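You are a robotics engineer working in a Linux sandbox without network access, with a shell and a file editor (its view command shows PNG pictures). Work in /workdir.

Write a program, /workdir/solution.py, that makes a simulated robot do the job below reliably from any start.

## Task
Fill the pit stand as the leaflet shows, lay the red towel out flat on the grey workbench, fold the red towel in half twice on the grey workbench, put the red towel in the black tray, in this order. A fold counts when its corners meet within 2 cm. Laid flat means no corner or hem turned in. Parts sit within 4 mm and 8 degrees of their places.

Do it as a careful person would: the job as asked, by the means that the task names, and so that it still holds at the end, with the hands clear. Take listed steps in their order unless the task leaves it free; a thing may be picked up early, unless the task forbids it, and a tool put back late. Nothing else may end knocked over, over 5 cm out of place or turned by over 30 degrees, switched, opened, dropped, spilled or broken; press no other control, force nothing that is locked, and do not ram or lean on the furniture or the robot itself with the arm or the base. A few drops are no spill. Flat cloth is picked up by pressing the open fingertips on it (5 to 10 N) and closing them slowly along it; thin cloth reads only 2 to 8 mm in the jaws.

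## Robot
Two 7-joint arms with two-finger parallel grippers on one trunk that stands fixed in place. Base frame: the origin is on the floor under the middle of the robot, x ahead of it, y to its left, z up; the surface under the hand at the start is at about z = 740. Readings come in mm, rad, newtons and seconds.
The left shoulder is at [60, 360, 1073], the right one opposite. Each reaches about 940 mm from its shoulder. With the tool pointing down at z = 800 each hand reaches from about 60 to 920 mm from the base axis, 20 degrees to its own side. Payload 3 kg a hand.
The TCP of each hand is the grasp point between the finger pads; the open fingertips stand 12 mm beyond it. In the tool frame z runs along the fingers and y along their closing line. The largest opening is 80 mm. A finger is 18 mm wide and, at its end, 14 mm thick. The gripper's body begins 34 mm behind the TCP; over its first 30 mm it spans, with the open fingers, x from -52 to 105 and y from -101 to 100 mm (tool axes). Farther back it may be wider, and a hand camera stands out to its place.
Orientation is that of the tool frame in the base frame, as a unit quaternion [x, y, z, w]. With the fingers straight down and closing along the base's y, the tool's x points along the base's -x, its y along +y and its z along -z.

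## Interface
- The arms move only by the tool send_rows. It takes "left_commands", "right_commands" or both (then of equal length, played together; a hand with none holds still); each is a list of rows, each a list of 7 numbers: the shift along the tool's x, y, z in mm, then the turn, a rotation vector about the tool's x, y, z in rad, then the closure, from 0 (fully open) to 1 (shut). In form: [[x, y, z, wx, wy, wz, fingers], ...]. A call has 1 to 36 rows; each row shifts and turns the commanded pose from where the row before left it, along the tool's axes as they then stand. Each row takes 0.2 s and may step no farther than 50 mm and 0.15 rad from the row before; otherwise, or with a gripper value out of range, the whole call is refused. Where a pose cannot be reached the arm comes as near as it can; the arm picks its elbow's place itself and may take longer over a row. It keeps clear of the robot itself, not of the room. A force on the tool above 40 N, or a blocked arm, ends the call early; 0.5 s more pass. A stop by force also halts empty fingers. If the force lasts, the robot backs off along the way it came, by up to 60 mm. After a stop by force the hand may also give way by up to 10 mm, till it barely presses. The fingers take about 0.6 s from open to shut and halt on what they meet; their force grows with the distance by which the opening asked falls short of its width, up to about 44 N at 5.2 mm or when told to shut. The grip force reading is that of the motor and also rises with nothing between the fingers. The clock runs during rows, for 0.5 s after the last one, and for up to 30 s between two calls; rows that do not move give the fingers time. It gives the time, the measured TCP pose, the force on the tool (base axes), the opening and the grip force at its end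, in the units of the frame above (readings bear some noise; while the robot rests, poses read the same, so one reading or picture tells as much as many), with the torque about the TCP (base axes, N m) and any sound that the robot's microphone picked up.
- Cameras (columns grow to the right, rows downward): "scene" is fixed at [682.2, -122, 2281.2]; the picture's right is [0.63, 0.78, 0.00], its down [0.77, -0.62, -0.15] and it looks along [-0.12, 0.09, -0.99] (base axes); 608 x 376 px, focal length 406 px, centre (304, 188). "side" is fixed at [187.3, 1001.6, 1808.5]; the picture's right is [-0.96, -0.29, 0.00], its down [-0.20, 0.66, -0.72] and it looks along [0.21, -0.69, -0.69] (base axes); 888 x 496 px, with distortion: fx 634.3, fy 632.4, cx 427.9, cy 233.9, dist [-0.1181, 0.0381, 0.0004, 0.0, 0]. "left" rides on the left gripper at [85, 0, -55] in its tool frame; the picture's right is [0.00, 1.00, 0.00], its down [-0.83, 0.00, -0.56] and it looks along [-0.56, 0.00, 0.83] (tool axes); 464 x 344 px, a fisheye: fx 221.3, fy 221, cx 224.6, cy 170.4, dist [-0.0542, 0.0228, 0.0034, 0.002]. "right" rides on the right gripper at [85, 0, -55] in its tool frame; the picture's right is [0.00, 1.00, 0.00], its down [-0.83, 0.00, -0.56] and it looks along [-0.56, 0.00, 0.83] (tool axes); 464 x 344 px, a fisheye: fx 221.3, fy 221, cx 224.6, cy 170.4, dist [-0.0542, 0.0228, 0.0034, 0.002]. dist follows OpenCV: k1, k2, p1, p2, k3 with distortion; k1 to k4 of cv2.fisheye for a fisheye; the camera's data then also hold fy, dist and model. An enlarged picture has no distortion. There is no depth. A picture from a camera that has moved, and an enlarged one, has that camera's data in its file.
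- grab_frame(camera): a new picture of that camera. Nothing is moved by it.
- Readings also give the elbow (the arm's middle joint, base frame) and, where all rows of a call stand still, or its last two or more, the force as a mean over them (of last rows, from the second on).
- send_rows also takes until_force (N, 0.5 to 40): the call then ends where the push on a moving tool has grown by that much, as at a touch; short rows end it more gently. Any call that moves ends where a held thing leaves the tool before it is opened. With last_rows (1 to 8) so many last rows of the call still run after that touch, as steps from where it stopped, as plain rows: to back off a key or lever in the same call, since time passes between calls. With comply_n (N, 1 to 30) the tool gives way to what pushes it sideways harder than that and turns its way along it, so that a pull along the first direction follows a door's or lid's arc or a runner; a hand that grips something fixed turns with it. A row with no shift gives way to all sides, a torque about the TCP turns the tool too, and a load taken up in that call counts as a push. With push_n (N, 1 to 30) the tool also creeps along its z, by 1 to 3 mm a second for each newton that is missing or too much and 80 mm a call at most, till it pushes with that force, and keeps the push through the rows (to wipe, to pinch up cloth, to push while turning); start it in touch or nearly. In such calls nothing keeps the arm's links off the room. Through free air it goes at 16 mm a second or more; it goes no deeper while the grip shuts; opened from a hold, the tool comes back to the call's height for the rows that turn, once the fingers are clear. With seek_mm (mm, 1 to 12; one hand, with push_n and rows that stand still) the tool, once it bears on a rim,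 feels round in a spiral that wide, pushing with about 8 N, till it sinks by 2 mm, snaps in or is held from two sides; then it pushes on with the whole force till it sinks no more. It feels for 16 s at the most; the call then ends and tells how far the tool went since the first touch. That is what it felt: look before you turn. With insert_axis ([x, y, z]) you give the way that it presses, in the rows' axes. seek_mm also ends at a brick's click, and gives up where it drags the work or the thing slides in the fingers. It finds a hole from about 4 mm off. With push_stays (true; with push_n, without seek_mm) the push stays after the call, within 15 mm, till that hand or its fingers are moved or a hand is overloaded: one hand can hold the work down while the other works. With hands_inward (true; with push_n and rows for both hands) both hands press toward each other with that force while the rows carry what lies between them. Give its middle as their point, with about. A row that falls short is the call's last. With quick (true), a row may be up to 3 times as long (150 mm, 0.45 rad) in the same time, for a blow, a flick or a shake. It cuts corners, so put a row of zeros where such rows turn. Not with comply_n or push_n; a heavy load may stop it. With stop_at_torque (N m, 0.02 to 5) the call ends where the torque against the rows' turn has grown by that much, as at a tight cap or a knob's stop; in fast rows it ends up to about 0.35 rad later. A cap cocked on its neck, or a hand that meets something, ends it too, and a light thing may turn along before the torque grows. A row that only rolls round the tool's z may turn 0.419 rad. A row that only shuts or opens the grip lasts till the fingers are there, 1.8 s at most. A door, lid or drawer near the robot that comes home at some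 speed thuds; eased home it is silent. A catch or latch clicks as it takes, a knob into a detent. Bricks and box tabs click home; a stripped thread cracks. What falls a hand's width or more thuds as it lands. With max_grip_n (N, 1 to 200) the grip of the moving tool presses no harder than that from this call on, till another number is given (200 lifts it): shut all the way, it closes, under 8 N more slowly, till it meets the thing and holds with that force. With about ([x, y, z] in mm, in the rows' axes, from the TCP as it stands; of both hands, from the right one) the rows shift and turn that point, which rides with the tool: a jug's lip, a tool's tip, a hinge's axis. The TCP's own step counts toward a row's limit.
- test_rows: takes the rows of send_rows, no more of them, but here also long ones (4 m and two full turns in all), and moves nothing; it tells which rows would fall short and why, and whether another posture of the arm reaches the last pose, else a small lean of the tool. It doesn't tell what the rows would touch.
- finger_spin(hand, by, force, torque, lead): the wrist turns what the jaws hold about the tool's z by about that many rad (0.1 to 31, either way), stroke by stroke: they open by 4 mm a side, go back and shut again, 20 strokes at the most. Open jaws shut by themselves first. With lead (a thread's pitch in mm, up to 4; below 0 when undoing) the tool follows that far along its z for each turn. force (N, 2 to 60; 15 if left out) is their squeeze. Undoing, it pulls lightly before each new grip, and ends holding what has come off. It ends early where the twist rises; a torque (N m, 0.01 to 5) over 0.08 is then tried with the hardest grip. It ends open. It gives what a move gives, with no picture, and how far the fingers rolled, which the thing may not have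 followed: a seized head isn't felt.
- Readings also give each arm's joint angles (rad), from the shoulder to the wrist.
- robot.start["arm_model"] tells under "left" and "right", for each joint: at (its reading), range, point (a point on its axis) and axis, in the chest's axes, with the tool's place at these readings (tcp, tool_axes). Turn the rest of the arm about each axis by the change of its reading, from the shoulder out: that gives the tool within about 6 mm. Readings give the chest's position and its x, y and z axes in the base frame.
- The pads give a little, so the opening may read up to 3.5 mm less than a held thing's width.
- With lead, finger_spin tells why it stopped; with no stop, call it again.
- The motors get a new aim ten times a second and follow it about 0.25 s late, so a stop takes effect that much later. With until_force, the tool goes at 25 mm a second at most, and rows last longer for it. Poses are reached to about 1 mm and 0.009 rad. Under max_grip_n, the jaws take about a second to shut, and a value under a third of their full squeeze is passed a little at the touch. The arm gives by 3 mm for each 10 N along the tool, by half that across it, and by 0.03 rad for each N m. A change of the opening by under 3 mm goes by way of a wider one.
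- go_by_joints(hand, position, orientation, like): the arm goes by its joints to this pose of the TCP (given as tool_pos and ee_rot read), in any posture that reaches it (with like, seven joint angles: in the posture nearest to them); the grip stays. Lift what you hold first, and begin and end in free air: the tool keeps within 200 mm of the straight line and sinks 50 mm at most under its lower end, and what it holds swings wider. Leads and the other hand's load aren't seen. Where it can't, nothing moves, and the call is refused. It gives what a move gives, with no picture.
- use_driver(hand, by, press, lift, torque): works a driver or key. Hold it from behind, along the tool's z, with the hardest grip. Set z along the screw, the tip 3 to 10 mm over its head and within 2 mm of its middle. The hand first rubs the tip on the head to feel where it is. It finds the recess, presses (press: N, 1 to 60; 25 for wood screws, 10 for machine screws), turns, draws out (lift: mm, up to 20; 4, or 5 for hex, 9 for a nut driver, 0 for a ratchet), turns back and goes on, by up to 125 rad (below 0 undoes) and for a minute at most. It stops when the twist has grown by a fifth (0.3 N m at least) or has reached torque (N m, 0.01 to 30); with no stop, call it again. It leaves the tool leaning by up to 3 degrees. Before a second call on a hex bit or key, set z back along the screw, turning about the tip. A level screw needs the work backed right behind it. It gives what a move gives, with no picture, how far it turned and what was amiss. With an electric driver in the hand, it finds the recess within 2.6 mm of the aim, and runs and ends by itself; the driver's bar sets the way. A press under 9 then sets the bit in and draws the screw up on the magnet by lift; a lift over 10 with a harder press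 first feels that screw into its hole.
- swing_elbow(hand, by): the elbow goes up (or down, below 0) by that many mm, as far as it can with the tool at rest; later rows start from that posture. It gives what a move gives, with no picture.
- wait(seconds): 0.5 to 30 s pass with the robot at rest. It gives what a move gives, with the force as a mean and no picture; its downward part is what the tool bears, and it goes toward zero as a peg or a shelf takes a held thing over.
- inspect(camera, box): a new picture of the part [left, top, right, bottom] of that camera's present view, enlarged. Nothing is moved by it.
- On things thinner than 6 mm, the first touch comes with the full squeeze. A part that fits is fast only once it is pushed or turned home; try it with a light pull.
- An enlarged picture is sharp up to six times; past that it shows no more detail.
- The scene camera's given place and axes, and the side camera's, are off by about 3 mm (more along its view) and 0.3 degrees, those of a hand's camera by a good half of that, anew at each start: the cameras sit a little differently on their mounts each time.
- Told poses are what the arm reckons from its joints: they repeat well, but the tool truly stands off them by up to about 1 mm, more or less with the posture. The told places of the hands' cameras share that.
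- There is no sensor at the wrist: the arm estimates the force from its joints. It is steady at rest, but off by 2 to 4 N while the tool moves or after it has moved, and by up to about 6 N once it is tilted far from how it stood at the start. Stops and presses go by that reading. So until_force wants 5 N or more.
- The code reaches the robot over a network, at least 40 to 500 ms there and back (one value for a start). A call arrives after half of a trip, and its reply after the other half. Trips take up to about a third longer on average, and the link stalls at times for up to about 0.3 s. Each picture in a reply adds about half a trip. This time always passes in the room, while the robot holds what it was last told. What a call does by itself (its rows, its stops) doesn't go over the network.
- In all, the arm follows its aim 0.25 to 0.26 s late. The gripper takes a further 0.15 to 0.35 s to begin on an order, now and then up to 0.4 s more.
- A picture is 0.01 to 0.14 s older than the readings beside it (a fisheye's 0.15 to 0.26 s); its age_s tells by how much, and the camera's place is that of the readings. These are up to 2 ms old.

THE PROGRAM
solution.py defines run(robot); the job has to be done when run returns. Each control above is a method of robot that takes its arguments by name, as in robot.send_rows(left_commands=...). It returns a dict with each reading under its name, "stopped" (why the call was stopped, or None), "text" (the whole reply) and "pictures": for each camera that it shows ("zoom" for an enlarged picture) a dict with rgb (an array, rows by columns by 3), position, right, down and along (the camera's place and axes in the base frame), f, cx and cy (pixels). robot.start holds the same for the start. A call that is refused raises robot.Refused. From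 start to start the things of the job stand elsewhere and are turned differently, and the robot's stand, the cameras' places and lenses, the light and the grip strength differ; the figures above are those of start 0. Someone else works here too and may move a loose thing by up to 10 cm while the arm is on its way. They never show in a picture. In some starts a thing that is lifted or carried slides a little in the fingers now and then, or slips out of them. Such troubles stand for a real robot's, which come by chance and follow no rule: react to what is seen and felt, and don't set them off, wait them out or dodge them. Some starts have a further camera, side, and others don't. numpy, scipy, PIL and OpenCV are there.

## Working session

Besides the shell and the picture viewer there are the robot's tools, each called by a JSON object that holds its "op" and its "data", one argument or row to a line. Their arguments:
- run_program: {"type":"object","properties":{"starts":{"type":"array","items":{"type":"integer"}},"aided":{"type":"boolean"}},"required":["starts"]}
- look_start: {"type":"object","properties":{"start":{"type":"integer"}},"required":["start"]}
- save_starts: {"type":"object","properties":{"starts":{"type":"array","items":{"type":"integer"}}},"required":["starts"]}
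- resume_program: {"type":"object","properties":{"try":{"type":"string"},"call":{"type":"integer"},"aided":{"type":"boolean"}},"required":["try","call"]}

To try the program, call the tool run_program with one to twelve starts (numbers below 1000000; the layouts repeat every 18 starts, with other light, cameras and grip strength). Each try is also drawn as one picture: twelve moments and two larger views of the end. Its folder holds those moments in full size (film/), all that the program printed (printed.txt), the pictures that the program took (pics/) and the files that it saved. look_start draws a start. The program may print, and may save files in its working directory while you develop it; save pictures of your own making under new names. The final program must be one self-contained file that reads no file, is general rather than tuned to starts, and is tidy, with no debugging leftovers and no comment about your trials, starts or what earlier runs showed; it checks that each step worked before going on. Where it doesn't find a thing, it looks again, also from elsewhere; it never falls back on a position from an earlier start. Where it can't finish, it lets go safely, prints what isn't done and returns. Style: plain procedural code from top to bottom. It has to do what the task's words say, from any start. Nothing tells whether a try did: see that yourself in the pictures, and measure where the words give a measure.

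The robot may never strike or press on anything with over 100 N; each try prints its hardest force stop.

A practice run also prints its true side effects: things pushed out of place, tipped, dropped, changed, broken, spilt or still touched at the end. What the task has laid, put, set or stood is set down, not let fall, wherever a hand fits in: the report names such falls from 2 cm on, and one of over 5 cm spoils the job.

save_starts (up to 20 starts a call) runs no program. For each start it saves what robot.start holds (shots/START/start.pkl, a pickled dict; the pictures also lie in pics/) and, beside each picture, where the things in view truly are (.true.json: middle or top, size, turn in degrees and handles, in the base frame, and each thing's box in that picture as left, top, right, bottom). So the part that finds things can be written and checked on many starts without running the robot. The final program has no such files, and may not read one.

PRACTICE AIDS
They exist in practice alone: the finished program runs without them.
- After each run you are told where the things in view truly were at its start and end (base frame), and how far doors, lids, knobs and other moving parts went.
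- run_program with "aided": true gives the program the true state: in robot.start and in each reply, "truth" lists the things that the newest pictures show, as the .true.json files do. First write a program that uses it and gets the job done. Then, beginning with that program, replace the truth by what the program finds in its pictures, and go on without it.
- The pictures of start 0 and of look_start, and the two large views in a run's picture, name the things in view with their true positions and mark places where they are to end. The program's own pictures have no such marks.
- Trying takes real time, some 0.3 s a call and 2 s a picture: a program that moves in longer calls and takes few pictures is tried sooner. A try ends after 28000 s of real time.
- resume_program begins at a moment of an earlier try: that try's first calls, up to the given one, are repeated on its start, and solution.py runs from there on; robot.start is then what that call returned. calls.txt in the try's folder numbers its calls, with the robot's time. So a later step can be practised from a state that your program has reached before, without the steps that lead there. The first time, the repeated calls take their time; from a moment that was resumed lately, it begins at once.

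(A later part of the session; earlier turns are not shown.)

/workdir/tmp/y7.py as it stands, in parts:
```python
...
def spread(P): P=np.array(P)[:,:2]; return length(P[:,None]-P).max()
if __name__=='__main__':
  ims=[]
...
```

```bash
cd /workdir; ls runs | tail -20; ls runs/046* | head -30; cat src/f_cloth.py
```

```text
041_start176
041_start177
041_start178
041_start179
042_start172
043_start172
044_start172
045_start172
046_start180
046_start181
046_start182
046_start183
046_start184
046_start185
046_start186
046_start187
046_start188
046_start189
046_start190
046_start191
runs/046_start180:
calls.txt
film
film.png
pics
printed.txt
solution.py

runs/046_start181:
calls.txt
film
film.png
pics
printed.txt
solution.py

runs/046_start182:
calls.txt
film
film.png
pics
printed.txt
solution.py

runs/046_start183:
calls.txt
film
film.png
pics
printed.txt
# ---------------------------------------------------------------- seeing the towel

TOWEL_SIZE = np.array([294.0, 312.0])
LAYER = 5.5
CLOTH_Z = BENCH_Z + 5.0
FOLD_TOLERANCE = 20.0


def square_about(middle, reach, z):
    """The points, a mm apart, of a level square: by rows along x, by columns along y."""
    return at_height(middle, z) + np.moveaxis(np.mgrid[-reach:reach + 1, -reach:reach + 1, :1][..., 0], 0, -1)


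def footprint(view, middle, reach, layers):
    """How surely the towel, so many layers thick, covers each point of a square."""
    red = coloured(cv2.GaussianBlur(balanced(view), (0, 0), 0.8), 'towel')
    return np.min([sample(red, project(view, square_about(middle, reach, BENCH_Z + z))) for z in (2, LAYER * layers)], 0)


def towel_rim(view, layers):
    """The outline of the largest red patch, anticlockwise with a point each mm; None unless all of it is seen."""
    middle, reach = place_of(S['poses']['bench']) - (0, 170, 0), 470
    mask = ndimage.binary_opening(footprint(view, middle, reach, layers) > 0.5)
    contours, _ = cv2.findContours(mask.astype(np.uint8), cv2.RETR_EXTERNAL, cv2.CHAIN_APPROX_NONE)
    if max(map(cv2.contourArea, contours), default=0) < 6000:
        return None
    rim = square_about(middle, reach, CLOTH_Z)[tuple(max(contours, key=cv2.contourArea)[:, 0].T[::-1])]
    pixels = project(view, rim)
    if not in_picture(view, pixels).all() or not sample(ndimage.minimum_filter(view['rgb'].max(2), 9), pixels).all():
        return None
    rim = ndimage.gaussian_filter1d(rim, 1.0, axis=0, mode='wrap')
    walked = np.cumsum(length(rim - np.roll(rim, 1, 0)))
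    return np.column_stack([np.interp(np.arange(walked[-1]), walked, c, period=walked[-1]) for c in rim.T])


def bend(rim, near, far):
    """By how much the outline turns left at each point, between its stretches so far before and behind it."""
    before, behind = np.roll(rim, near, 0) - np.roll(rim, far, 0), np.roll(rim, -far, 0) - np.roll(rim, -near, 0)
    return np.degrees(np.arctan2(np.cross(before, behind)[:, 2], (before * behind).sum(1)))


def corners_of(view, rim):
    """The outline's corners: place, directions of the two hems, and the doubt that it is a true corner lying flat."""
    turning, image = bend(rim, 0, 12), cv2.GaussianBlur(balanced(view), (0, 0), 1.5)
    corners = []
    for i in np.flatnonzero((turning == ndimage.maximum_filter1d(turning, 31, mode='wrap')) & (turning > 35)):
        around = np.roll(rim, -i, 0)
        hems = unit([around[28] - around[4], around[-28] - around[-4]])
        patch = sample(image, project(view, rim[i] + np.array(list(itertools.product(range(5, 32, 4), repeat=2))) @ hems))
        doubt = (abs(bend(rim, 3, 14)[i] - 90) / 20 + abs(bend(rim, 14, 36)[i] - 90) / 25
                 + max(70 - bend(rim, 0, 6)[i], 0) / 12 + 20 * (patch[:, 1] / (patch[:, 0] + 0.01)).std())
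        doubt = min([doubt] + [before for place, before in S['corners laid'] if length(place - rim[i]) < 45])
        corners.append({'place': rim[i], 'hems': hems, 'doubt': doubt})
    return corners


def towel_in(view, layers):
    """The towel as the view shows it, with its outline, its corners and the rectangle round it; or None."""
    rim = towel_rim(view, layers)
    if rim is None:
        return None
    centre, size, angle = cv2.minAreaRect(rim[:, :2].astype(np.float32))
    quarters = round(angle / 90)
    return {'view': view, 'layers': layers, 'rim': rim, 'corners': corners_of(view, rim), 'size': np.roll(size, quarters),
            'pose': shift(at_height(centre, CLOTH_Z)) @ turn(UP, angle - 90 * quarters)}


def look_down_on(pose, size):
    """The right hand's view from above of a rectangle on the bench."""
    over = at_height(place_of(pose), BENCH_Z + 230)
    go_to_one_of('right', [{'poses': [pointing_down(over - 50 * way(camera), camera, -25)], 'cost': 0}
                           for camera in range(0, 360, 30)])
    return look('right', rectangle(pose, size + 50))


def look_straight_down(place):
    """A close view of the place, with a hand's camera right above it; None if no hand gets there."""
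    hand = bring_camera_over(place, 165, HANDS[::-1] if S['in tray'] else HANDS)
    return hand and look(hand, carry(shift(place), ring(70, 0)))


def clear_views():
    """Views of the towel's and the tray's part of the bench, one after the other, with the arms out of the way."""
    for hand in HANDS:
        rise(hand)
    park('left')
    if S['in tray']:
        yield look_down_on(S['poses']['tray'], TRAY_SIZE)
    park('right', off_the_bench=True)
    middle = place_of(S['poses']['bench'])[:2].astype(int)
    yield from charts(area=(middle - (450, 640), middle + (380, 300)))


def see_towel(layers):
    for view in clear_views():
        towel = towel_in(view, layers)
        if towel:
            return towel
    raise Trouble('the towel is not seen')


def rectangle(pose, size):
    """The corners of a rectangle: near left, near right, far right, far left."""
    return carry(pose, np.array([(-1, 1, 0), (-1, -1, 0), (1, -1, 0), (1, 1, 0)]) * (*size, 0) / 2)


def quadrangle(towel):
    """The towel's four corners, each as far out as the outermost layers reach near it."""
    rim, corners = carry(inverse(towel['pose']), towel['rim']), []
    for outward in rectangle(np.eye(4), (2, 2)):
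        near = rim[length(rim - rim[np.argmax(rim @ outward)]) < 25]
        corners.append(outward * ((outward * near).max(0) - 2))
    return carry(towel['pose'], corners)


def shortfall(towel):
    """How far the outline stays, at most, inside its rectangle."""
    return (towel['size'] / 2 - np.abs(carry(inverse(towel['pose']), towel['rim'])[:, :2])).min(1).max()


def lies_flat(towel):
    return towel['size'].sum() > TOWEL_SIZE.sum() + 4 - S['spreads'] / 2 and shortfall(towel) < 12


def lies_folded(towel, size):
    """Tells whether the towel is a neat rectangle of this size."""
    log('folded size', towel['size'] - size, 'short %.0f' % shortfall(towel))
    return np.abs(towel['size'] - size).max() < 26 + 12 * S['in tray'] and shortfall(towel) < 22 + 8 * S['in tray']


def corner_shift(hand, towel, corner, expected):
    """How far off its place in the towel's view the hand's camera sees a corner of the towel."""
    view = look(hand, carry(shift(corner + expected), ring(min(pose_of(hand)[2, 3] - BENCH_Z + 15, 75), 0)))
    known = footprint(towel['view'], corner, 26, towel['layers'])
    misfit = cv2.matchTemplate(footprint(view, corner + expected, 54, towel['layers']), known, cv2.TM_SQDIFF) / known.size
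    offset = np.array([*np.unravel_index(misfit.argmin(), misfit.shape), 28]) - 28
    log('corner', hand, offset, 'misfit %.3f' % misfit.min())
    if misfit.min() > 0.1 + 0.03 * S['troubles'] or length(offset) > 26:
        raise Trouble('the towel is no longer where it was')
    return expected + offset


def outermost(view, place, directions, layers):
    """The points of the towel, near the place, that lie farthest out in each of the directions."""
    points = square_about(place, 45, CLOTH_Z)
    pixels = project(view, points)
    red = sample(view['rgb'], pixels)[..., 0] * (footprint(view, place, 45, layers) > 0.5) * in_picture(view, pixels)
    found = [patch for patch in patches(red > red.max() / 6) if len(patch) > 60]
    if not found:
        raise Trouble('the towel is no longer where it was')
    points = points[tuple(np.vstack(found).T[::-1])]
    return points[np.argmax(directions @ points.T, 1)]


def hem_depth(view, tip, across, along):
    """How far in from the tip of a pile of corners the hem of the top layer runs: it is the innermost sharp edge."""
    depth, span = np.mgrid[50:-5:-1 / 3, 4:26:1 / 3]
    pixels = project(view, tip - depth[..., None] * across - span[..., None] * along)
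    slope = 3 * ndimage.gaussian_filter(np.log(sample(view['rgb'], pixels).sum(2) + 10.0), (1.3, 5), (1, 0))
    edge = np.abs(slope - ndimage.median_filter(slope, (31, 1)))
    sharp = (edge > max(0.035, 8 * np.median(edge))) & (edge == ndimage.maximum_filter1d(edge, 5, 0))
    return np.percentile((depth * sharp).max(0), 60)


def piled_corners(towel, toward, hidden):
    """The corners of the layers, reckoned from the tip of their pile, at the towel's corner in that direction.

    The outline shows those that stand out, its hems show the top one, and the hidden ones were seen before.
    """
    signs = np.where(toward @ towel['pose'][:3, :2] > 0, 1, -1)
    outward = signs[:, None] * towel['pose'][:3, :2].T
    place = max(quadrangle(towel), key=lambda corner: corner @ outward.sum(0))
    view = look_straight_down(place)
    corners = outermost(view or towel['view'], place, [(3, 1), (1, 1), (1, 3)] @ outward, towel['layers']) @ outward.T
    tip = corners.max(0)
    if view:
        top = at_height(tip @ outward, floor_at(place) + LAYER * towel['layers'])
        corners = [*corners, tip - [hem_depth(view, top, *hems) for hems in (outward, outward[::-1])],
                   *(np.minimum(outward @ corner + 2, tip) for corner in hidden)]
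        tw('top_%d' % (3 if S['in tray'] else {(1, 1): 3, (-1, 1): 0}.get(tuple(signs), 2)))
    log('pile', np.round(corners - tip).astype(int).tolist())
    return (corners - tip) @ outward


def corner_gaps():
    return np.array([length(pile - pile[:, None]).max() for pile in S['piles']])


def corners_meet(towel):
    """Looks at the corners that were last laid on each other or moved; tells whether they meet.

    The open corner of the second fold has to leave some play for the way into the tray; the gaps at its rounded
    corner, and in the tray, read a little wide. Each new attempt is judged more mildly.
    """
    if S['unchecked']:
        S['piles'] = [piled_corners(towel, *pile) for pile in S['unchecked']]
        S['unchecked'] = []
    gaps = corner_gaps()
    log('GAPS', gaps, 'folds', S['folds'], 'tray', S['in tray'], 'attempt', S['attempts'])
    play = -2.5 if S['in tray'] else np.array([1.0, -7.0]) * (S['folds'] == 2)
    return (gaps + play).max() < FOLD_TOLERANCE + 0.7 * max(S['attempts'] - 1, 0)
```

```bash
cd /workdir; cat src/g_towel.py
```

```text
# ---------------------------------------------------------------- handling the towel

INSET = 16.0
PINCH_HOVER = 110.0
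GENTLE_GRIP = 15.0
HANG = 250.0
RUN_UP = 225.0
# The fingertips' way into the tray: along its diagonal, from its middle, and above the bench.
INTO_TRAY = [(-175, 0, 100), (-110, 0, 110), (0, 0, 80), (56, 0, 42), (68, 0, 24)]
# By the layers that are pinched at a hem (0: only the topmost, away from the hem): the opening, the hand's slant,
# and the height from which the fingertips feel their way down.
PINCH_OPENING = {0: 28.0, 1: 44.0, 2: 44.0, 4: 60.0}
SLANT = {0: 0.0, 1: 4.5, 2: 9.0, 4: 13.5}
FEEL_FROM = {0: 22.0, 1: 10.0, 2: 10.0, 4: 16.0}
# By the layers that are folded over: how far short of their goal the fingers stop, since they have gathered some cloth,
# and how far to the side, since the upper layers shift back in the next fold and on the way into the tray.
GATHERED = {1: {'left': 37.0, 'right': 30.0}, 2: {'left': 25.0, 'right': 30.0}}
FOLD_OFFSET = {1: {'left': 13.0, 'right': 3.0}, 2: {'left': -6.5, 'right': -1.5}}
# Gathering a hem draws the towel over the bench. By the layers: how far it was drawn, and how far the stroke moves on.
DRAWN = 12.0
MAKE_UP = {1: ((-1, 8, 16), (31, 4, -4)), 2: ((-8, 4, 20, 32), (28, 16, -16, -28))}
ONE_CORNER = np.zeros((1, 3))
# A slide of the tray is a shift along x and y and a turn about its middle. So far off its place the tray may be left.
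TRAY_PLAY = np.array([18.0, 18.0, 8.0])


def strokes(path, outward, onward, layers, every=1, slants=0.0, **notes):
    """The ways for a hand to pinch so many layers at a hem and take its fingertips along a path.

    One finger comes down beside the hem, on its outward side; the hand slants so that this finger reaches the bench.
    A slant is a level vector: where the hand's top goes, and by how many degrees. In the end the hand leaves onward
    and upward. The planner gets only every so many poses of the path.
    """
    options, outward, slants = [], np.broadcast_to(outward, np.shape(path)), np.zeros(np.shape(path)) + slants
    slants[0] = SLANT[layers] * outward[0]
    for side, lean in itertools.product((-90, 90), (0, -8, 8, -16, 16, -24, 22, -32)):
        course = [shift(place) @ turn(np.cross(UP, slant), length(slant))
                  @ pointing_down(np.zeros(3), heading(out) + side, lean) @ shift(0, 0, -12)
                  for place, out, slant in zip(path, outward, slants)]
        poses = [raised(course[0], PINCH_HOVER), *course[::every], shift(22 * onward + 80 * UP) @ course[-1]]
        options.append(dict(notes, opening=PINCH_OPENING[layers], course=np.array(course), onward=onward, lean=(side, lean),
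                            poses=poses, cost=(abs(lean) + length(slants[-1])) / 8))
    return options


def plan_strokes(options, ignore=()):
    """The best way for each of the hands to make one of its strokes; None if there is none."""
    opening = next(iter(options.values()))[0]['opening']
    if len(options) == 2:
        best = best_pair(options, opening, ignore)
        return best and {hand: best[hand] for hand in HANDS}
    (hand, choices), = options.items()
    ways = ways_to_do(hand, choices, opening, ignore, S['parked'][OTHER[hand]])
    return {hand: ways[0]} if ways else None


def cheapest(plans):
    return min(filter(None, plans), key=lambda plan: sum(stroke['cost'] for stroke in plan.values()), default=None)


def plan_for_either_hand(options):
    return cheapest(plan_strokes({hand: options}) for hand in HANDS)


def go_by_corner(hand, stroke, towel):
    """Shifts the stroke to where the hand sees the corner that it is to pinch."""
    stroke['shifted'] = corner_shift(hand, towel, stroke['corner'], np.zeros(3))
    stroke['course'] = shift(stroke['shifted']) @ stroke['course']


def go_by_goal(hand, stroke, towel):
    """Shifts a fold's stroke to where the hand sees its goal; that also tells how much cloth the fingers hold."""
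    expected, onward = stroke['shifted'] - DRAWN * stroke['onward'], stroke['onward']
    offset = corner_shift(hand, towel, stroke['goal'], expected) - expected
    stroke['goal seen'] = stroke['goal'] + expected + offset
    offset += (np.interp(DRAWN - offset @ onward, *MAKE_UP[towel['layers']]) - offset @ onward) * onward
    stroke['course'] = shift(offset) @ stroke['course']


def drawn_goal(hand, stroke, towel):
    """Where the goal of a fold has been drawn to, as the hand sees it before it lets go. The fingers may hide its tip."""
    onward, aside, goal = stroke['onward'], stroke['aside'], stroke['goal'] + stroke['shifted']
    view = look(hand, carry(shift(goal - 5 * onward), ring(50, 0)))
    tw('goal_' + hand)
    place, = outermost(view, goal, [3 * onward + aside], towel['layers'])
    return place + max((stroke['goal seen'] - place) @ aside, 0) * aside


def pinch(plan, towel, above):
    """Pinches the towel where the planned strokes begin; the fingertips feel their way down from so far above."""
    park('left')
    if 'right' not in plan:
        park('right')
    for hand in reversed(plan):
        travel(hand, plan[hand]['joints'][0])
    move({hand: [stroke['opening']] for hand, stroke in plan.items()})
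    for hand, stroke in plan.items():
        go_by_corner(hand, stroke, towel)
    tools = {hand: stroke['course'][0] @ shift(0, 0, -above) for hand, stroke in plan.items()}
    move({hand: [raised(tool, 20), tool] for hand, tool in tools.items()}, pace=20.0)
    for hand, stroke in plan.items():
        corner_shift(hand, towel, stroke['corner'], stroke['shifted'])
    S['strokes'] = {hand: stroke['course'][:1] for hand, stroke in plan.items()}
    for force, wider in ((7.0, 0), (9.0, 8), (10.0, 16)):
        move({hand: int(3 + 0.4 * above) * [plan[hand]['opening'] + wider] + 6 * [0.0] for hand in tools},
             push_n=force, max_grip_n=GENTLE_GRIP)
        log('pinched', [(h, plan[h]['lean'], pose_of(h)[2, 3], width_of(h)) for h in tools])
        tools = {hand: tool for hand, tool in tools.items() if width_of(hand) < 1.0}
        if not tools:
            return
        move({hand: [pose_of(hand) @ shift(0, 0, -8), plan[hand]['opening'] + wider + 8] for hand in tools})
    raise Trouble('the fingers do not catch the towel')


def follow(plan, *stretch, pace=25.0):
    """Takes the pinched towel along a stretch of the planned strokes; tells whether it is still in the fingers."""
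    S['strokes'] = {hand: stroke['course'] for hand, stroke in plan.items()}
    move({hand: stroke['course'][slice(*stretch)] for hand, stroke in plan.items()}, pace=pace)
    return min(map(width_of, plan)) > 1.0


def clings_to(hand):
    """Tells whether the towel hangs on the raised hand: it is seen at the fingers, where none on the bench would show."""
    tool = pose_of(hand)
    view = look(hand, carry(tool, box_corners((-10, 0, 0), (20, width_of(hand) + 50, 24))))
    far_off = length((on_level(view, all_pixels(view['rgb']), BENCH_Z) - place_of(tool))[..., :2]) > 340
    log('clings', hand, '%.3f %.2f' % ((coloured(balanced(view), 'towel') * far_off).mean(), far_off.mean()))
    return (coloured(balanced(view), 'towel') * far_off).mean() > 0.03


def rise_free(hands):
    """Lifts the hands off the towel; one that it clings to goes to a free place and twists till it comes off."""
    for hand in hands:
        rise(hand)
    for hand in hands:
        for twist in (35, 50, 65):
            if not clings_to(hand):
                break
            park(OTHER[hand])
            tool = shift(at_height(shared_place() - place_of(pose_of(hand)), 0)) @ pose_of(hand)
            move({hand: [tool @ turn(UP, sense * twist) for sense in (0, 1, -1, 1, -1, 0)]})


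def release(plan, sense=1):
    """Opens the fingers gently, tips the gathered hem over and rises."""
    move({hand: [width_of(hand) + wider for wider in (6, 13, 20)] for hand in plan})
    S['strokes'] = {}
    move({hand: [shift(sense * on * stroke['onward'] + up * UP) @ pose_of(hand) for on, up in ((0, 6), (22, 12), (22, 80))]
          for hand, stroke in plan.items()}, pace=15.0)
    rise_free(plan)


def set_towel_down():
    """Takes what the fingers hold of the towel to the end of their strokes, and lets go of it there."""
    hands = list(S['strokes'])
    if hands:
        passed = max(length(place_of(course - pose_of(hand))).argmin() for hand, course in S['strokes'].items())
        move({hand: course[passed:] for hand, course in S['strokes'].items()}, pace=20.0, may_stop=True)
        move({hand: [20.0, 32.0] for hand in hands}, may_stop=True)
        S['strokes'] = {}
        rise_free(hands)
    for hand in HANDS:
        rise(hand)


# ---------------------------------------------------------------- folding

def arc(begin, end):
    """The way of a hem that is folded over. It comes down at a low angle, so that the cloth stays taut."""
    angle = np.linspace(0, np.pi, 13)[:, None]
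    left = (1 + np.cos(angle)) / 2
    return end - left * (end - begin) + np.minimum(0.38 * np.sin(angle), 0.55 * left) * length(end - begin) * UP


def fold_strokes(corners, layers, inset=INSET, slanted=HANDS):
    """Each hand's ways to fold one layer from right to left, or two layers away from the robot."""
    corners = np.roll(corners, layers - 2, 0)
    options = {}
    for hand, (corner, goal, beside, across) in (('left', corners[[0, 3, 1, 2]]), ('right', corners[[1, 2, 0, 3]])):
        onward, offset = unit(goal - corner), FOLD_OFFSET[layers][hand] * unit(corners[1] - corners[0])
        aside = unit(goal - across)
        path = arc(corner + INSET * onward + inset * unit(beside - corner),
                   goal + offset - GATHERED[layers][hand] * onward - inset * aside + (2 * LAYER * layers - 1) * UP)
        options[hand] = strokes(path, -onward, onward, layers if hand in slanted else 1, 6, corner=corner, goal=goal, aside=aside)
    return options


def plan_fold(corners, layers):
    """The strokes of a fold, or None. Where room is short, they begin elsewhere on the hem and the right hand slants less."""
    plan = plan_strokes(fold_strokes(corners, layers))
    for inset in (32, 56) if layers == 1 else (INSET, 10, 22):
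        plan = plan or plan_strokes(fold_strokes(corners, layers, inset, ['left']))
    return plan


def fold(towel):
    """Folds the towel in half; on the way the hands look where the corners have to go."""
    plan = plan_fold(quadrangle(towel), towel['layers'])
    if not plan:
        S['sheet'] = None
        return lay_flat(towel)
    pinch(plan, towel, FEEL_FROM[towel['layers']])
    tw('pinched')
    if not follow(plan, 1, 5):
        follow(plan, 3, None, -1)
        return release(plan, -1)
    follow(plan, 5, 9)
    S['folds'] += 1
    S['corners laid'] = [(stroke['goal'], 0.0) for stroke in plan.values()]
    S['unchecked'] = [(stroke['onward'] + stroke['aside'], []) for stroke in plan.values()]
    for hand, stroke in plan.items():
        go_by_goal(hand, stroke, towel)
    tw('mid')
    follow(plan, 9, None, pace=15.0)
    for hand, (_, hidden), pile in zip(plan, S['unchecked'], (S['piles'][-1], ONE_CORNER)):
        hidden.extend(drawn_goal(hand, plan[hand], towel) + pile)
    tw('end')
    return release(plan)


# ---------------------------------------------------------------- making room

def edge_of(pose, size=TOWEL_SIZE):
    corners = rectangle(pose, size)
    return np.linspace(corners, np.roll(corners, 1, 0), 12).reshape(-1, 3)


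def slid_tray(slide):
    """The tray's pose when it is slid so from its own place."""
    x, y, angle = slide - S['tray slid']
    return shift(x, y, 0) @ S['poses']['tray'] @ turn(UP, angle)


@contextlib.contextmanager
def supposing_tray(slide):
    """Lets the planner suppose for a while that the tray is slid so."""
    tray = S['poses']['tray']
    note('tray', 'tray', slid_tray(slide))
    yield
    note('tray', 'tray', tray)


def tray_aside(edges):
    """How far to the right of its place the tray has to be to clear each of the edges; infinite if the bench ends before."""
    tray = slid_tray(0)
    most = carry(inverse(S['poses']['bench']), solid_of('tray', tray))[:, 1].min() + BENCH_SIZE[1] / 2 - 10
    asides = np.arange(0, max(most, 1), 10)
    local = (edges + asides[:, None, None, None] * (0, 1, 0) - place_of(tray)) @ tray[:3, :3]
    enough = length(np.maximum(np.abs(local[..., :2]) - TRAY_SIZE / 2, 0)).min(-1) > 40
    return np.where(enough.any(0), asides[enough.argmax(0)], np.inf)


def can_fold_on(sheet, aside, spare):
    """Tells whether both folds can be made with so much to spare along and across the towel."""
    size = TOWEL_SIZE + spare
    halves = [rectangle(sheet @ shift(8, 70 + side * spare[1] / 2, 0), (size[0], 150)) for side in (-1, 1)]
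    with supposing_tray((0, -aside, 0)):
        return (all(plan_strokes(fold_strokes(half, 2)) for half in halves)
                and plan_strokes(fold_strokes(rectangle(sheet @ shift(8, 0, 0), size), 1)))


def choose_sheet():
    """Where the towel is to be laid flat."""
    middle = place_of(S['poses']['bench'])
    sheets = np.array([shift(at_height(middle + (x, y, 0), CLOTH_Z)) @ turn(UP, angle)
                       for x in range(-250, -120, 10) for y in range(-280, -60, 10) for angle in range(-16, 17, 8)])
    edges = np.array([edge_of(sheet) for sheet in sheets])
    aside = tray_aside(edges)
    balls = np.vstack([carry(pointing_down((x, 146, 14), 90, 8), HAND_BALLS[:, :3]) for x in (-135, 122)])
    balls = np.array([carry(sheet, balls) for sheet in sheets])
    hand_room = np.min([(distance_to(name, balls) - np.tile(HAND_BALLS[:, 3], 2)).min(1)
                        for name in S['obstacles'] if name != 'tray'], 0)
    room = free_room(edges, ['tray']).min(1)
    room_ahead = free_room(edges + (HANG - 150) * sheets[:, None, :3, 0], ['tray']).min(1)
    cost = (length((place_of(sheets) - (530, -90, CLOTH_Z)) / 70) ** 2 + [abs(heading(sheet[:3, 0]) + 5) / 8 for sheet in sheets]
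            + 3 * gap_cost(room - 6) + np.maximum(30 - hand_room, 0) / 4 + 8 * (hand_room < 0) + np.maximum(-room_ahead, 0) / 5
            + 2 * (aside > 0) + aside / 60 + 50 * (room < 6))
    likely = []
    while len(likely) < 20 and np.isfinite(cost.min()):
        likely.append(cost.argmin())
        cost += 5 * (length(edges - edges[likely[-1]]).max(1) < 20)
    for spare, best in itertools.product(((30, 14), (16, 10), (4, 4), (-10, 0)), likely):
        if can_fold_on(sheets[best], aside[best], spare):
            log('sheet', spare, likely.index(best), place_of(sheets[best]) - middle, round(heading(sheets[best][:3, 0])), 'aside', aside[best], 'room %.0f hand %.0f' % (room[best], hand_room[best]))
            return sheets[best]
    raise Trouble('there is no room to lay the towel flat')


def find_tray(views):
    """Finds the tray anew in the first of the views that shows it; gives the slide from where it was thought to be."""
    before = S['poses']['tray']
    for view in views:
        pose, share = refine(view, SHAPES['tray'], before, ON_THE_LEVEL, 5.0)
        log('tray share', view['camera'], share, place_of(pose - before))
        if share < 0.55:
            pose = find_large(view, 'tray') if 'along' not in view else None
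        if pose is not None:
            note('tray', 'tray', pose)
            return np.array([*place_of(pose - before)[:2], wrap(heading(pose[:3, 0]) - heading(before[:3, 0]), 90)])
    raise Trouble('the tray is not seen')


def depth_in_tray(places):
    """How far inside the tray's rim the places are."""
    return (TRAY_SIZE / 2 - np.abs(carry(inverse(S['poses']['tray']), places)[..., :2])).min(-1)


def look_at_tray(hand):
    return find_tray(itertools.chain([look(hand, solid_of('tray', S['poses']['tray']))], clear_views()))


def slide_tray(slide):
    """Takes the tray by its rim, clear of the towel, and slides it till it is so far from its own place."""
    stages = np.linspace(S['tray slid'], slide, 3)
    trays, options = np.array([slid_tray(stage) for stage in stages]), []
    for quarter, half in enumerate(np.tile(TRAY_SIZE / 2, 2)):
        sides = trays @ turn(UP, 90 * quarter) @ shift(half + 3.5, 0, 18)
        dislike = (3 * abs(sides[0, :3, 1] @ unit(place_of(sides[-1] - sides[0])))
                   + max(35 - length((S['towel']['rim'] - place_of(sides[0]))[:, :2]).min(), 0) / 2)
        options += [dict(o, cost=o['cost'] + dislike, outward=way(90 * quarter))
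                    for o in strokes(place_of(sides), sides[:, :3, 0], np.zeros(3), 0)]
    plan = plan_strokes({'right': options}, ['tray'])
    if not plan:
        raise Trouble('the tray cannot be slid')
    park('left')
    travel('right', plan['right']['joints'][0])
    move({'right': [26.0]})
    if length(look_at_tray('right')) > 25 or length(joints_of('right') - plan['right']['joints'][0]) > 0.3:
        return
    on_rim = inverse(trays[0]) @ plan['right']['course'][0]
    begin = S['poses']['tray'] @ on_rim
    move({'right': [raised(begin, 20)]}, pace=20.0)
    if lower_to_touch('right', begin, 8.0) and pose_of('right')[2, 3] > begin[2, 3] + 6:
        raise Trouble('the hand met something at the rim of the tray')
    course = [slid_tray(stage) @ shift(-5 * plan['right']['outward']) @ on_rim for stage in stages[1:]]
    for steps in ([8.0, 0.0, 0.0, 0.0], course, [18.0], [raised(course[-1], 80)]):
        move({'right': steps}, pace=12.0, may_stop=True, max_grip_n=200.0)
    note('tray', 'tray', slid_tray(slide))
    S['tray slid'] = stages[-1]
    S['tray slid'] += look_at_tray('right')
    log('tray slid', S['tray slid'], 'asked', np.array(slide))


def return_tray():
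    """Tells whether the tray is at its own place; if not, slides it there."""
    if (np.abs(S['tray slid']) < TRAY_PLAY).all():
        return True
    slide_tray((0, 0, 0))
    return False


# ---------------------------------------------------------------- laying the towel flat

def corner_pinch(corner, toward, layers):
    """Where to pinch a corner, and the way out across the hem that runs most nearly in that direction."""
    hem, other = sorted(corner['hems'], key=lambda hem: -hem @ toward)
    inward = unit(other - (other @ hem) * hem)
    return corner['place'] + INSET * (1 if layers else 2) * (inward + hem * (1 + max(other @ hem, 0))), -inward


def drag(towel, corner, layers, path, above):
    """Takes a corner along a path, which is reckoned from where it lies; False if no hand can."""
    options = []
    for toward in corner['hems']:
        begin, outward = corner_pinch(corner, toward, layers)
        options += strokes(begin + [np.zeros(3), *path], outward, outward, layers, corner=corner['place'])
    plan = plan_for_either_hand(options)
    if plan:
        log('drag', list(plan), path[-1])
        pinch(plan, towel, above)
        follow(plan, 1, None)
        release(plan)
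        S['corners laid'] = [(corner['place'] + path[-1], corner['doubt'] - 1)]
    return bool(plan)


def drag_closer(towel, corner, layers):
    """Pulls the towel by a corner toward the near left of its place, into the left hand's reach; False if that is no use."""
    by = carry(S['sheet'], (-40, 110, 0)) - corner['place']
    by = unit(by) * min(length(by), np.clip(length((corner['place'] - shoulder('left'))[:2]) - 750, 80, 260))
    path = [45 * UP, 0.8 * by + 40 * UP, by + 3 * UP]
    useful = S['drags'] < 4 and length(by) > 50 and by @ (corner['place'] - towel['rim'].mean(0)) > 0
    if not (useful and drag(towel, corner, layers, path, FEEL_FROM[layers])):
        return False
    S['drags'] += 1
    return True


def shake_out(towel):
    """Lifts a folded or bunched towel high by one layer of a corner and trails it onto its place; False if no hand can."""
    def doubt(corner):
        return corner['doubt'] / 2 - corner['place'] @ way(45) / 60 + (S['shakes'] + S['troubles']) * S['chance'].random()

    for corner, side in itertools.product(sorted(towel['corners'], key=doubt), (1, -1)):
        top, end = carry(S['sheet'], [(190, -110 * side, 400), (-100, 110 * side, 10)]) - corner['place']
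        if drag(towel, corner, 0, [250 * UP, top, end], 45.0 if depth_in_tray(corner['place']) > -60 else FEEL_FROM[0]):
            S['shakes'], S['drags'] = S['shakes'] + 1, 0
            return True
    return False


def plan_spread(sheet, corners, layers):
    """The strokes that lift the towel by two corners, let it hang and draw it down onto the bench; or None.

    They go farther than the towel is long: the drag pulls out pleats, and a hem that has turned under.
    """
    across = corners['left']['place'] - corners['right']['place']
    options, span, ahead = {}, length(across) - 2 * INSET, sheet[:3, 0]
    for hand in HANDS:
        begin, outward = corner_pinch(corners[hand], -SIDE[hand] * across, layers)
        slack, taut = SIDE[hand] * min(span - 20, 230) / 2, SIDE[hand] * (TOWEL_SIZE[1] / 2 - INSET - 1.5)
        path = carry(sheet, [(HANG, slack, 330), (HANG, taut, 330), (HANG - 4, taut, 295), (HANG - 70, taut, 245),
                             (65, taut, 140), (-40, taut, 45), (-114, taut, 3)])
        outward = 2 * [outward] + 7 * [np.sign(outward @ np.cross(across, UP)) * ahead]
        options[hand] = [option for last in (0, 14) for option in strokes(
            [begin, begin + 170 * UP, *path], outward, -ahead, layers, 2,
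            np.outer((0, 0, -22, -22, -22, -18, -10, 0, last), ahead), corner=corners[hand]['place'])]
    return plan_strokes(options)


def spread_out(towel, corners, layers):
    """Spreads the towel by two corners; False if the hands can't."""
    plan = plan_spread(S['sheet'], corners, layers)
    if not plan:
        return False
    log('spread', layers)
    pinch(plan, towel, FEEL_FROM[layers])
    S['spreads'], S['drags'] = S['spreads'] + 1, 0
    follow(plan, 1, 3, pace=30.0)
    if move({hand: [plan[hand]['course'][3]] for hand in HANDS}, pace=5.0, may_stop=True, until_force=7.0):
        for hand, stroke in plan.items():
            short = place_of(pose_of(hand) - stroke['course'][3])
            stroke['course'] = shift(short + 2 * unit(short)) @ stroke['course']
    follow(plan, 4, None)
    log('pinched widths', width_of('left'), width_of('right'))
    release(plan)
    S['corners laid'] = [(place_of(stroke['course'][-1]) + 25 * stroke['onward'], corners[hand]['doubt'] + 0.5)
                         for hand, stroke in plan.items()]
    return True


def lay_flat(towel):
    """One step toward a flat towel: makes room, pulls it within reach, or spreads it by two corners."""
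    if S['sheet'] is None:
        S['sheet'] = choose_sheet()
    S['folds'], S['in tray'] = None, False
    if depth_in_tray(towel['rim']).max() > 20:
        if not shake_out(towel):
            raise Trouble('no hand can take the towel off the tray')
        return None
    if level_distance('tray', edge_of(S['sheet'])).min() < 22:
        aside = tray_aside(edge_of(S['sheet'])[None])[0]
        if np.isinf(aside):
            S['sheet'] = None
            raise Trouble('the tray is in the way')
        return slide_tray((0, -aside, 0))
    if S['spreads'] and towel['size'].max() < 230 and shake_out(towel):
        return None

    def doubt(pair):
        across = pair[0]['place'] - pair[1]['place']
        return (pair[0]['doubt'] + pair[1]['doubt'] + max(length(across) - 335, 150 - length(across), 0) / 10
                + abs(wrap(heading(across) - 90)) / 90 + S['spreads'] * S['chance'].random())

    stacked = shortfall(towel) < 40 and towel['size'].prod() < 0.7 * TOWEL_SIZE.prod()
    layers = 0 if S['spreads'] and stacked else 1
    pairs = sorted(((doubt(pair), *pair) for pair in itertools.permutations(towel['corners'], 2)
                    if pair[0]['place'][1] > pair[1]['place'][1] - 100), key=lambda entry: entry[0])
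    log('pairs', [(round(d, 1), l['place'][:2].astype(int), r['place'][:2].astype(int)) for d, l, r in pairs[:3]])
    while pairs:
        likely = [entry for entry in pairs if entry[0] < pairs[0][0] + 1.5]
        pairs = pairs[len(likely):]
        if (any(spread_out(towel, {'left': left, 'right': right}, layers) for _, left, right in likely)
                or any(drag_closer(towel, corner, layers) for corner in likely[0][1:])):
            return None
    if not shake_out(towel):
        raise Trouble('no hand can get at a corner of the towel')
    return None


# ---------------------------------------------------------------- putting the towel away

def closed_corner(towel):
    return towel['rim'][np.argmax(towel['rim'] @ towel['pose'][:3, :3] @ way(-135))]


def diagonal(tray, place):
    """The tray's pose on the bench, with x along the diagonal that leads away from the place."""
    return min((raised_to(tray, BENCH_Z) @ turn(UP, 45 + 90 * quarter) for quarter in range(4)),
               key=lambda pose: carry(inverse(pose), place)[0])


def plan_transfer(towel, slide):
    """The stroke that draws the folded towel by its closed corner over a corner of the tray, slid so; or None.

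    The open corners trail on the bench and over the rim, which keeps them together as long as the way is straight.
    """
    apex = closed_corner(towel)
    tray = diagonal(slid_tray(slide), apex)
    onward, outward = tray[:3, 0], unit(apex - towel['rim'].mean(0))
    begin = apex - 22 * outward + 6 * UP
    path = [begin, begin + 28 * UP, *carry(tray, INTO_TRAY)]
    cost = (max(385 - length((path[-1] - shoulder('right'))[:2]), 0) / 12 + abs(wrap(heading(onward) - heading(outward))) / 12
            + max(length(carry(inverse(tray), apex)[:2] + (RUN_UP, 0)) - 20, 0) + 3 * (slide is not S['tray slid']))
    with supposing_tray(slide):
        return plan_for_either_hand([dict(option, cost=option['cost'] + cost) for slant in (0, 15) for option in strokes(
            path, 2 * [outward] + 5 * [onward], onward, 4, slants=-slant * onward, corner=apex, slide=slide)])


def slides_in_line(apex):
    """The slides after which the tray stands free, with its diagonal pointing at the towel's closed corner."""
    home = slid_tray(0)
    for bearing in range(-145, -80, 10):
        slide = np.array([*(apex + RUN_UP * way(bearing) - place_of(home))[:2], wrap(bearing + 127 - heading(home[:3, 0]), 90) + 8])
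        edge = edge_of(slid_tray(slide), TRAY_SIZE)
        if free_room(np.maximum(edge, (apex[0] - 150, -np.inf, 0)), ['tray']).min() > 8 and bench_margin(edge).min() > -40:
            yield slide


def put_in_tray(towel):
    """Draws the folded towel into the tray, or first slides the tray into line."""
    plan = cheapest(plan_transfer(towel, slide) for slide in [S['tray slid'], *slides_in_line(closed_corner(towel))])
    if not plan:
        return lay_flat(towel)
    hand, = plan
    log('transfer', hand, plan[hand]['lean'], plan[hand]['cost'], plan[hand]['slide'], heading(plan[hand]['onward']))
    if plan[hand]['slide'] is not S['tray slid']:
        return slide_tray(plan[hand]['slide'])
    pinch(plan, towel, FEEL_FROM[4])
    tw('held')
    S['in tray'], S['unchecked'] = True, [(-plan[hand]['onward'], [])]
    follow(plan, 1, 3, pace=12.0)
    with contextlib.suppress(Trouble):
        close_view = look(hand, solid_of('tray', S['poses']['tray']))
        moved = find_tray(itertools.chain([close_view], itertools.islice(charts(), len(S['fixed']))))
        if length(moved) > 10:
            plan[hand]['course'] = shift(*moved[:2], 0) @ plan[hand]['course']
    follow(plan, 3, None, pace=12.0)
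    return release(plan)


def tend_towel():
    """Looks how far the towel has got and takes the next step; tells whether all is done."""
    towel = S['towel'] = see_towel(2 ** (S['folds'] or 0))
    tw('seen')
    log('size', towel['size'], 'short %.0f' % shortfall(towel))
    with contextlib.suppress(Trouble):
        find_tray([towel['view']])
    if lies_flat(towel):
        S.update({'folds': 0, 'spreads': 1, 'shakes': 0, 'flat size': towel['size'], 'piles': [ONE_CORNER],
                  'attempts': S['attempts'] + (S['folds'] is None)})
        fold(dict(towel, layers=1))
    elif S['folds'] == 2 and lies_folded(towel, S['flat size'] / (1, 2)):
        S['folds'], S['unchecked'] = 1, [(way(135), []), (way(45), [])]
    elif not (S['folds'] and lies_folded(towel, S['flat size'] / (S['folds'], 2)) and corners_meet(towel)):
        lay_flat(towel)
    elif S['folds'] == 1:
        fold(towel)
    elif depth_in_tray(towel['rim']).max() < 0:
        put_in_tray(towel)
    elif depth_in_tray(towel['rim']).min() < -8:
        lay_flat(towel)
    else:
        return return_tray()
    return False


def begin_with_towel():
    forget('towel')
    S.update({'folds': None, 'spreads': 0, 'shakes': 0, 'drags': 0, 'sheet': None, 'corners laid': [], 'strokes': {},
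              'attempts': 0, 'unchecked': [], 'tray slid': np.zeros(3), 'in tray': False})
```

```bash
cd /workdir; for s in 185 190; do ls runs/046_start$s/pics | grep png | tail -12; cat runs/046_start$s/printed.txt | tail; tail -25 runs/046_start$s/calls.txt; done
```

```text
574_zoom.png
575_zoom.png
576_zoom.png
580_zoom.png
582_zoom.png
585_zoom.png
590_zoom.png
592_zoom.png
595_zoom.png
598_zoom.png
606_zoom.png
609_zoom.png
The stand is filled, and the towel lies folded in the tray, its corners about 16 mm apart.
537 871.3 s inspect
538 877.5 s send_rows
539 880.0 s send_rows
540 882.2 s send_rows
541 884.3 s send_rows
542 884.4 s inspect
543 886.4 s go_by_joints
544 886.5 s inspect
545 889.3 s go_by_joints
546 891.7 s send_rows
547 891.9 s inspect
548 895.0 s go_by_joints
549 898.5 s send_rows
550 898.6 s inspect
551 900.4 s send_rows
552 902.2 s send_rows
553 903.9 s send_rows
554 906.1 s send_rows
555 907.2 s send_rows
556 909.3 s send_rows
557 909.4 s inspect
558 910.8 s send_rows
559 913.3 s go_by_joints
560 913.5 s inspect
561 915.6 s go_by_joints
647_zoom.png
648_zoom.png
649_zoom.png
653_zoom.png
655_zoom.png
659_zoom.png
664_zoom.png
666_zoom.png
669_zoom.png
672_zoom.png
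679_zoom.png
682_zoom.png
The stand is filled, and the towel lies folded in the tray, its corners about 16 mm apart.
608 1048.8 s inspect
609 1054.3 s send_rows
610 1065.4 s send_rows
611 1067.7 s send_rows
612 1069.0 s send_rows
613 1069.2 s inspect
614 1073.2 s go_by_joints
615 1073.3 s inspect
616 1075.4 s go_by_joints
617 1076.7 s send_rows
618 1076.8 s inspect
619 1079.5 s go_by_joints
620 1083.7 s send_rows
621 1083.9 s inspect
622 1085.8 s send_rows
623 1087.6 s send_rows
624 1089.5 s send_rows
625 1091.4 s send_rows
626 1092.7 s send_rows
627 1094.8 s send_rows
628 1094.9 s inspect
629 1096.4 s send_rows
630 1098.3 s go_by_joints
631 1098.4 s inspect
632 1100.9 s go_by_joints
```

View /workdir/runs/046_start185/film.png

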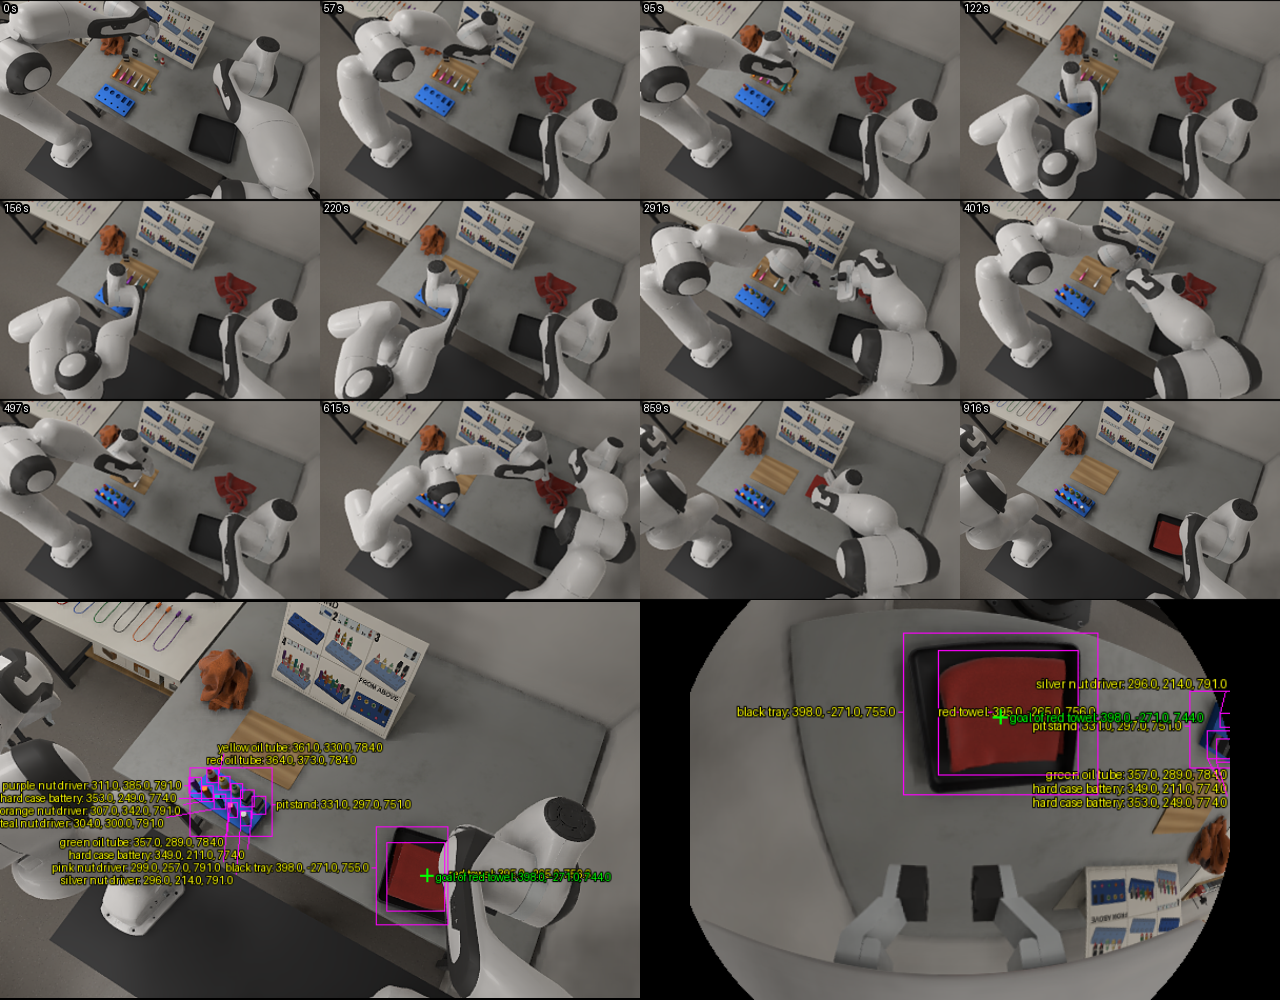

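```bash
cd /workdir; cat > tmp/mont.py <<'E'
import sys,glob,cv2,numpy as np
def m(files,out,w=420,h=330,cols=4):
    ims=[]
    for f in files:
        im=cv2.imread(f); s=min(w/im.shape[1],h/im.shape[0]); im=cv2.resize(im,None,fx=s,fy=s,interpolation=cv2.INTER_AREA)
        im=np.clip(255*(im/255.)**0.7,0,255).astype(np.uint8)
        c=np.zeros((h,w,3),np.uint8); c[:im.shape[0],:im.shape[1]]=im[:h,:w]
        cv2.putText(c,f.split('start')[1].replace('/pics/',' '),(5,15),0,0.5,(0,255,255),1); ims.append(c)
    while len(ims)%cols: ims.append(np.zeros((h,w,3),np.uint8))
    cv2.imwrite(out,np.vstack([np.hstack(ims[i:i+cols]) for i in range(0,len(ims),cols)]))
if __name__=='__main__':
    n=int(sys.argv[1]); fs=[]
    for d in sys.argv[2:]:
        fs+=sorted(glob.glob('runs/%s/pics/*.png'%d),key=lambda f:int(f.split('/')[-1].split('_')[0]))[-n:]
    m(fs,'tmp/m.png')
E
python3 tmp/mont.py 16 046_start185; cp tmp/m.png tmp/m1.png; python3 tmp/mont.py 16 046_start190
```

```text
(no output)
```

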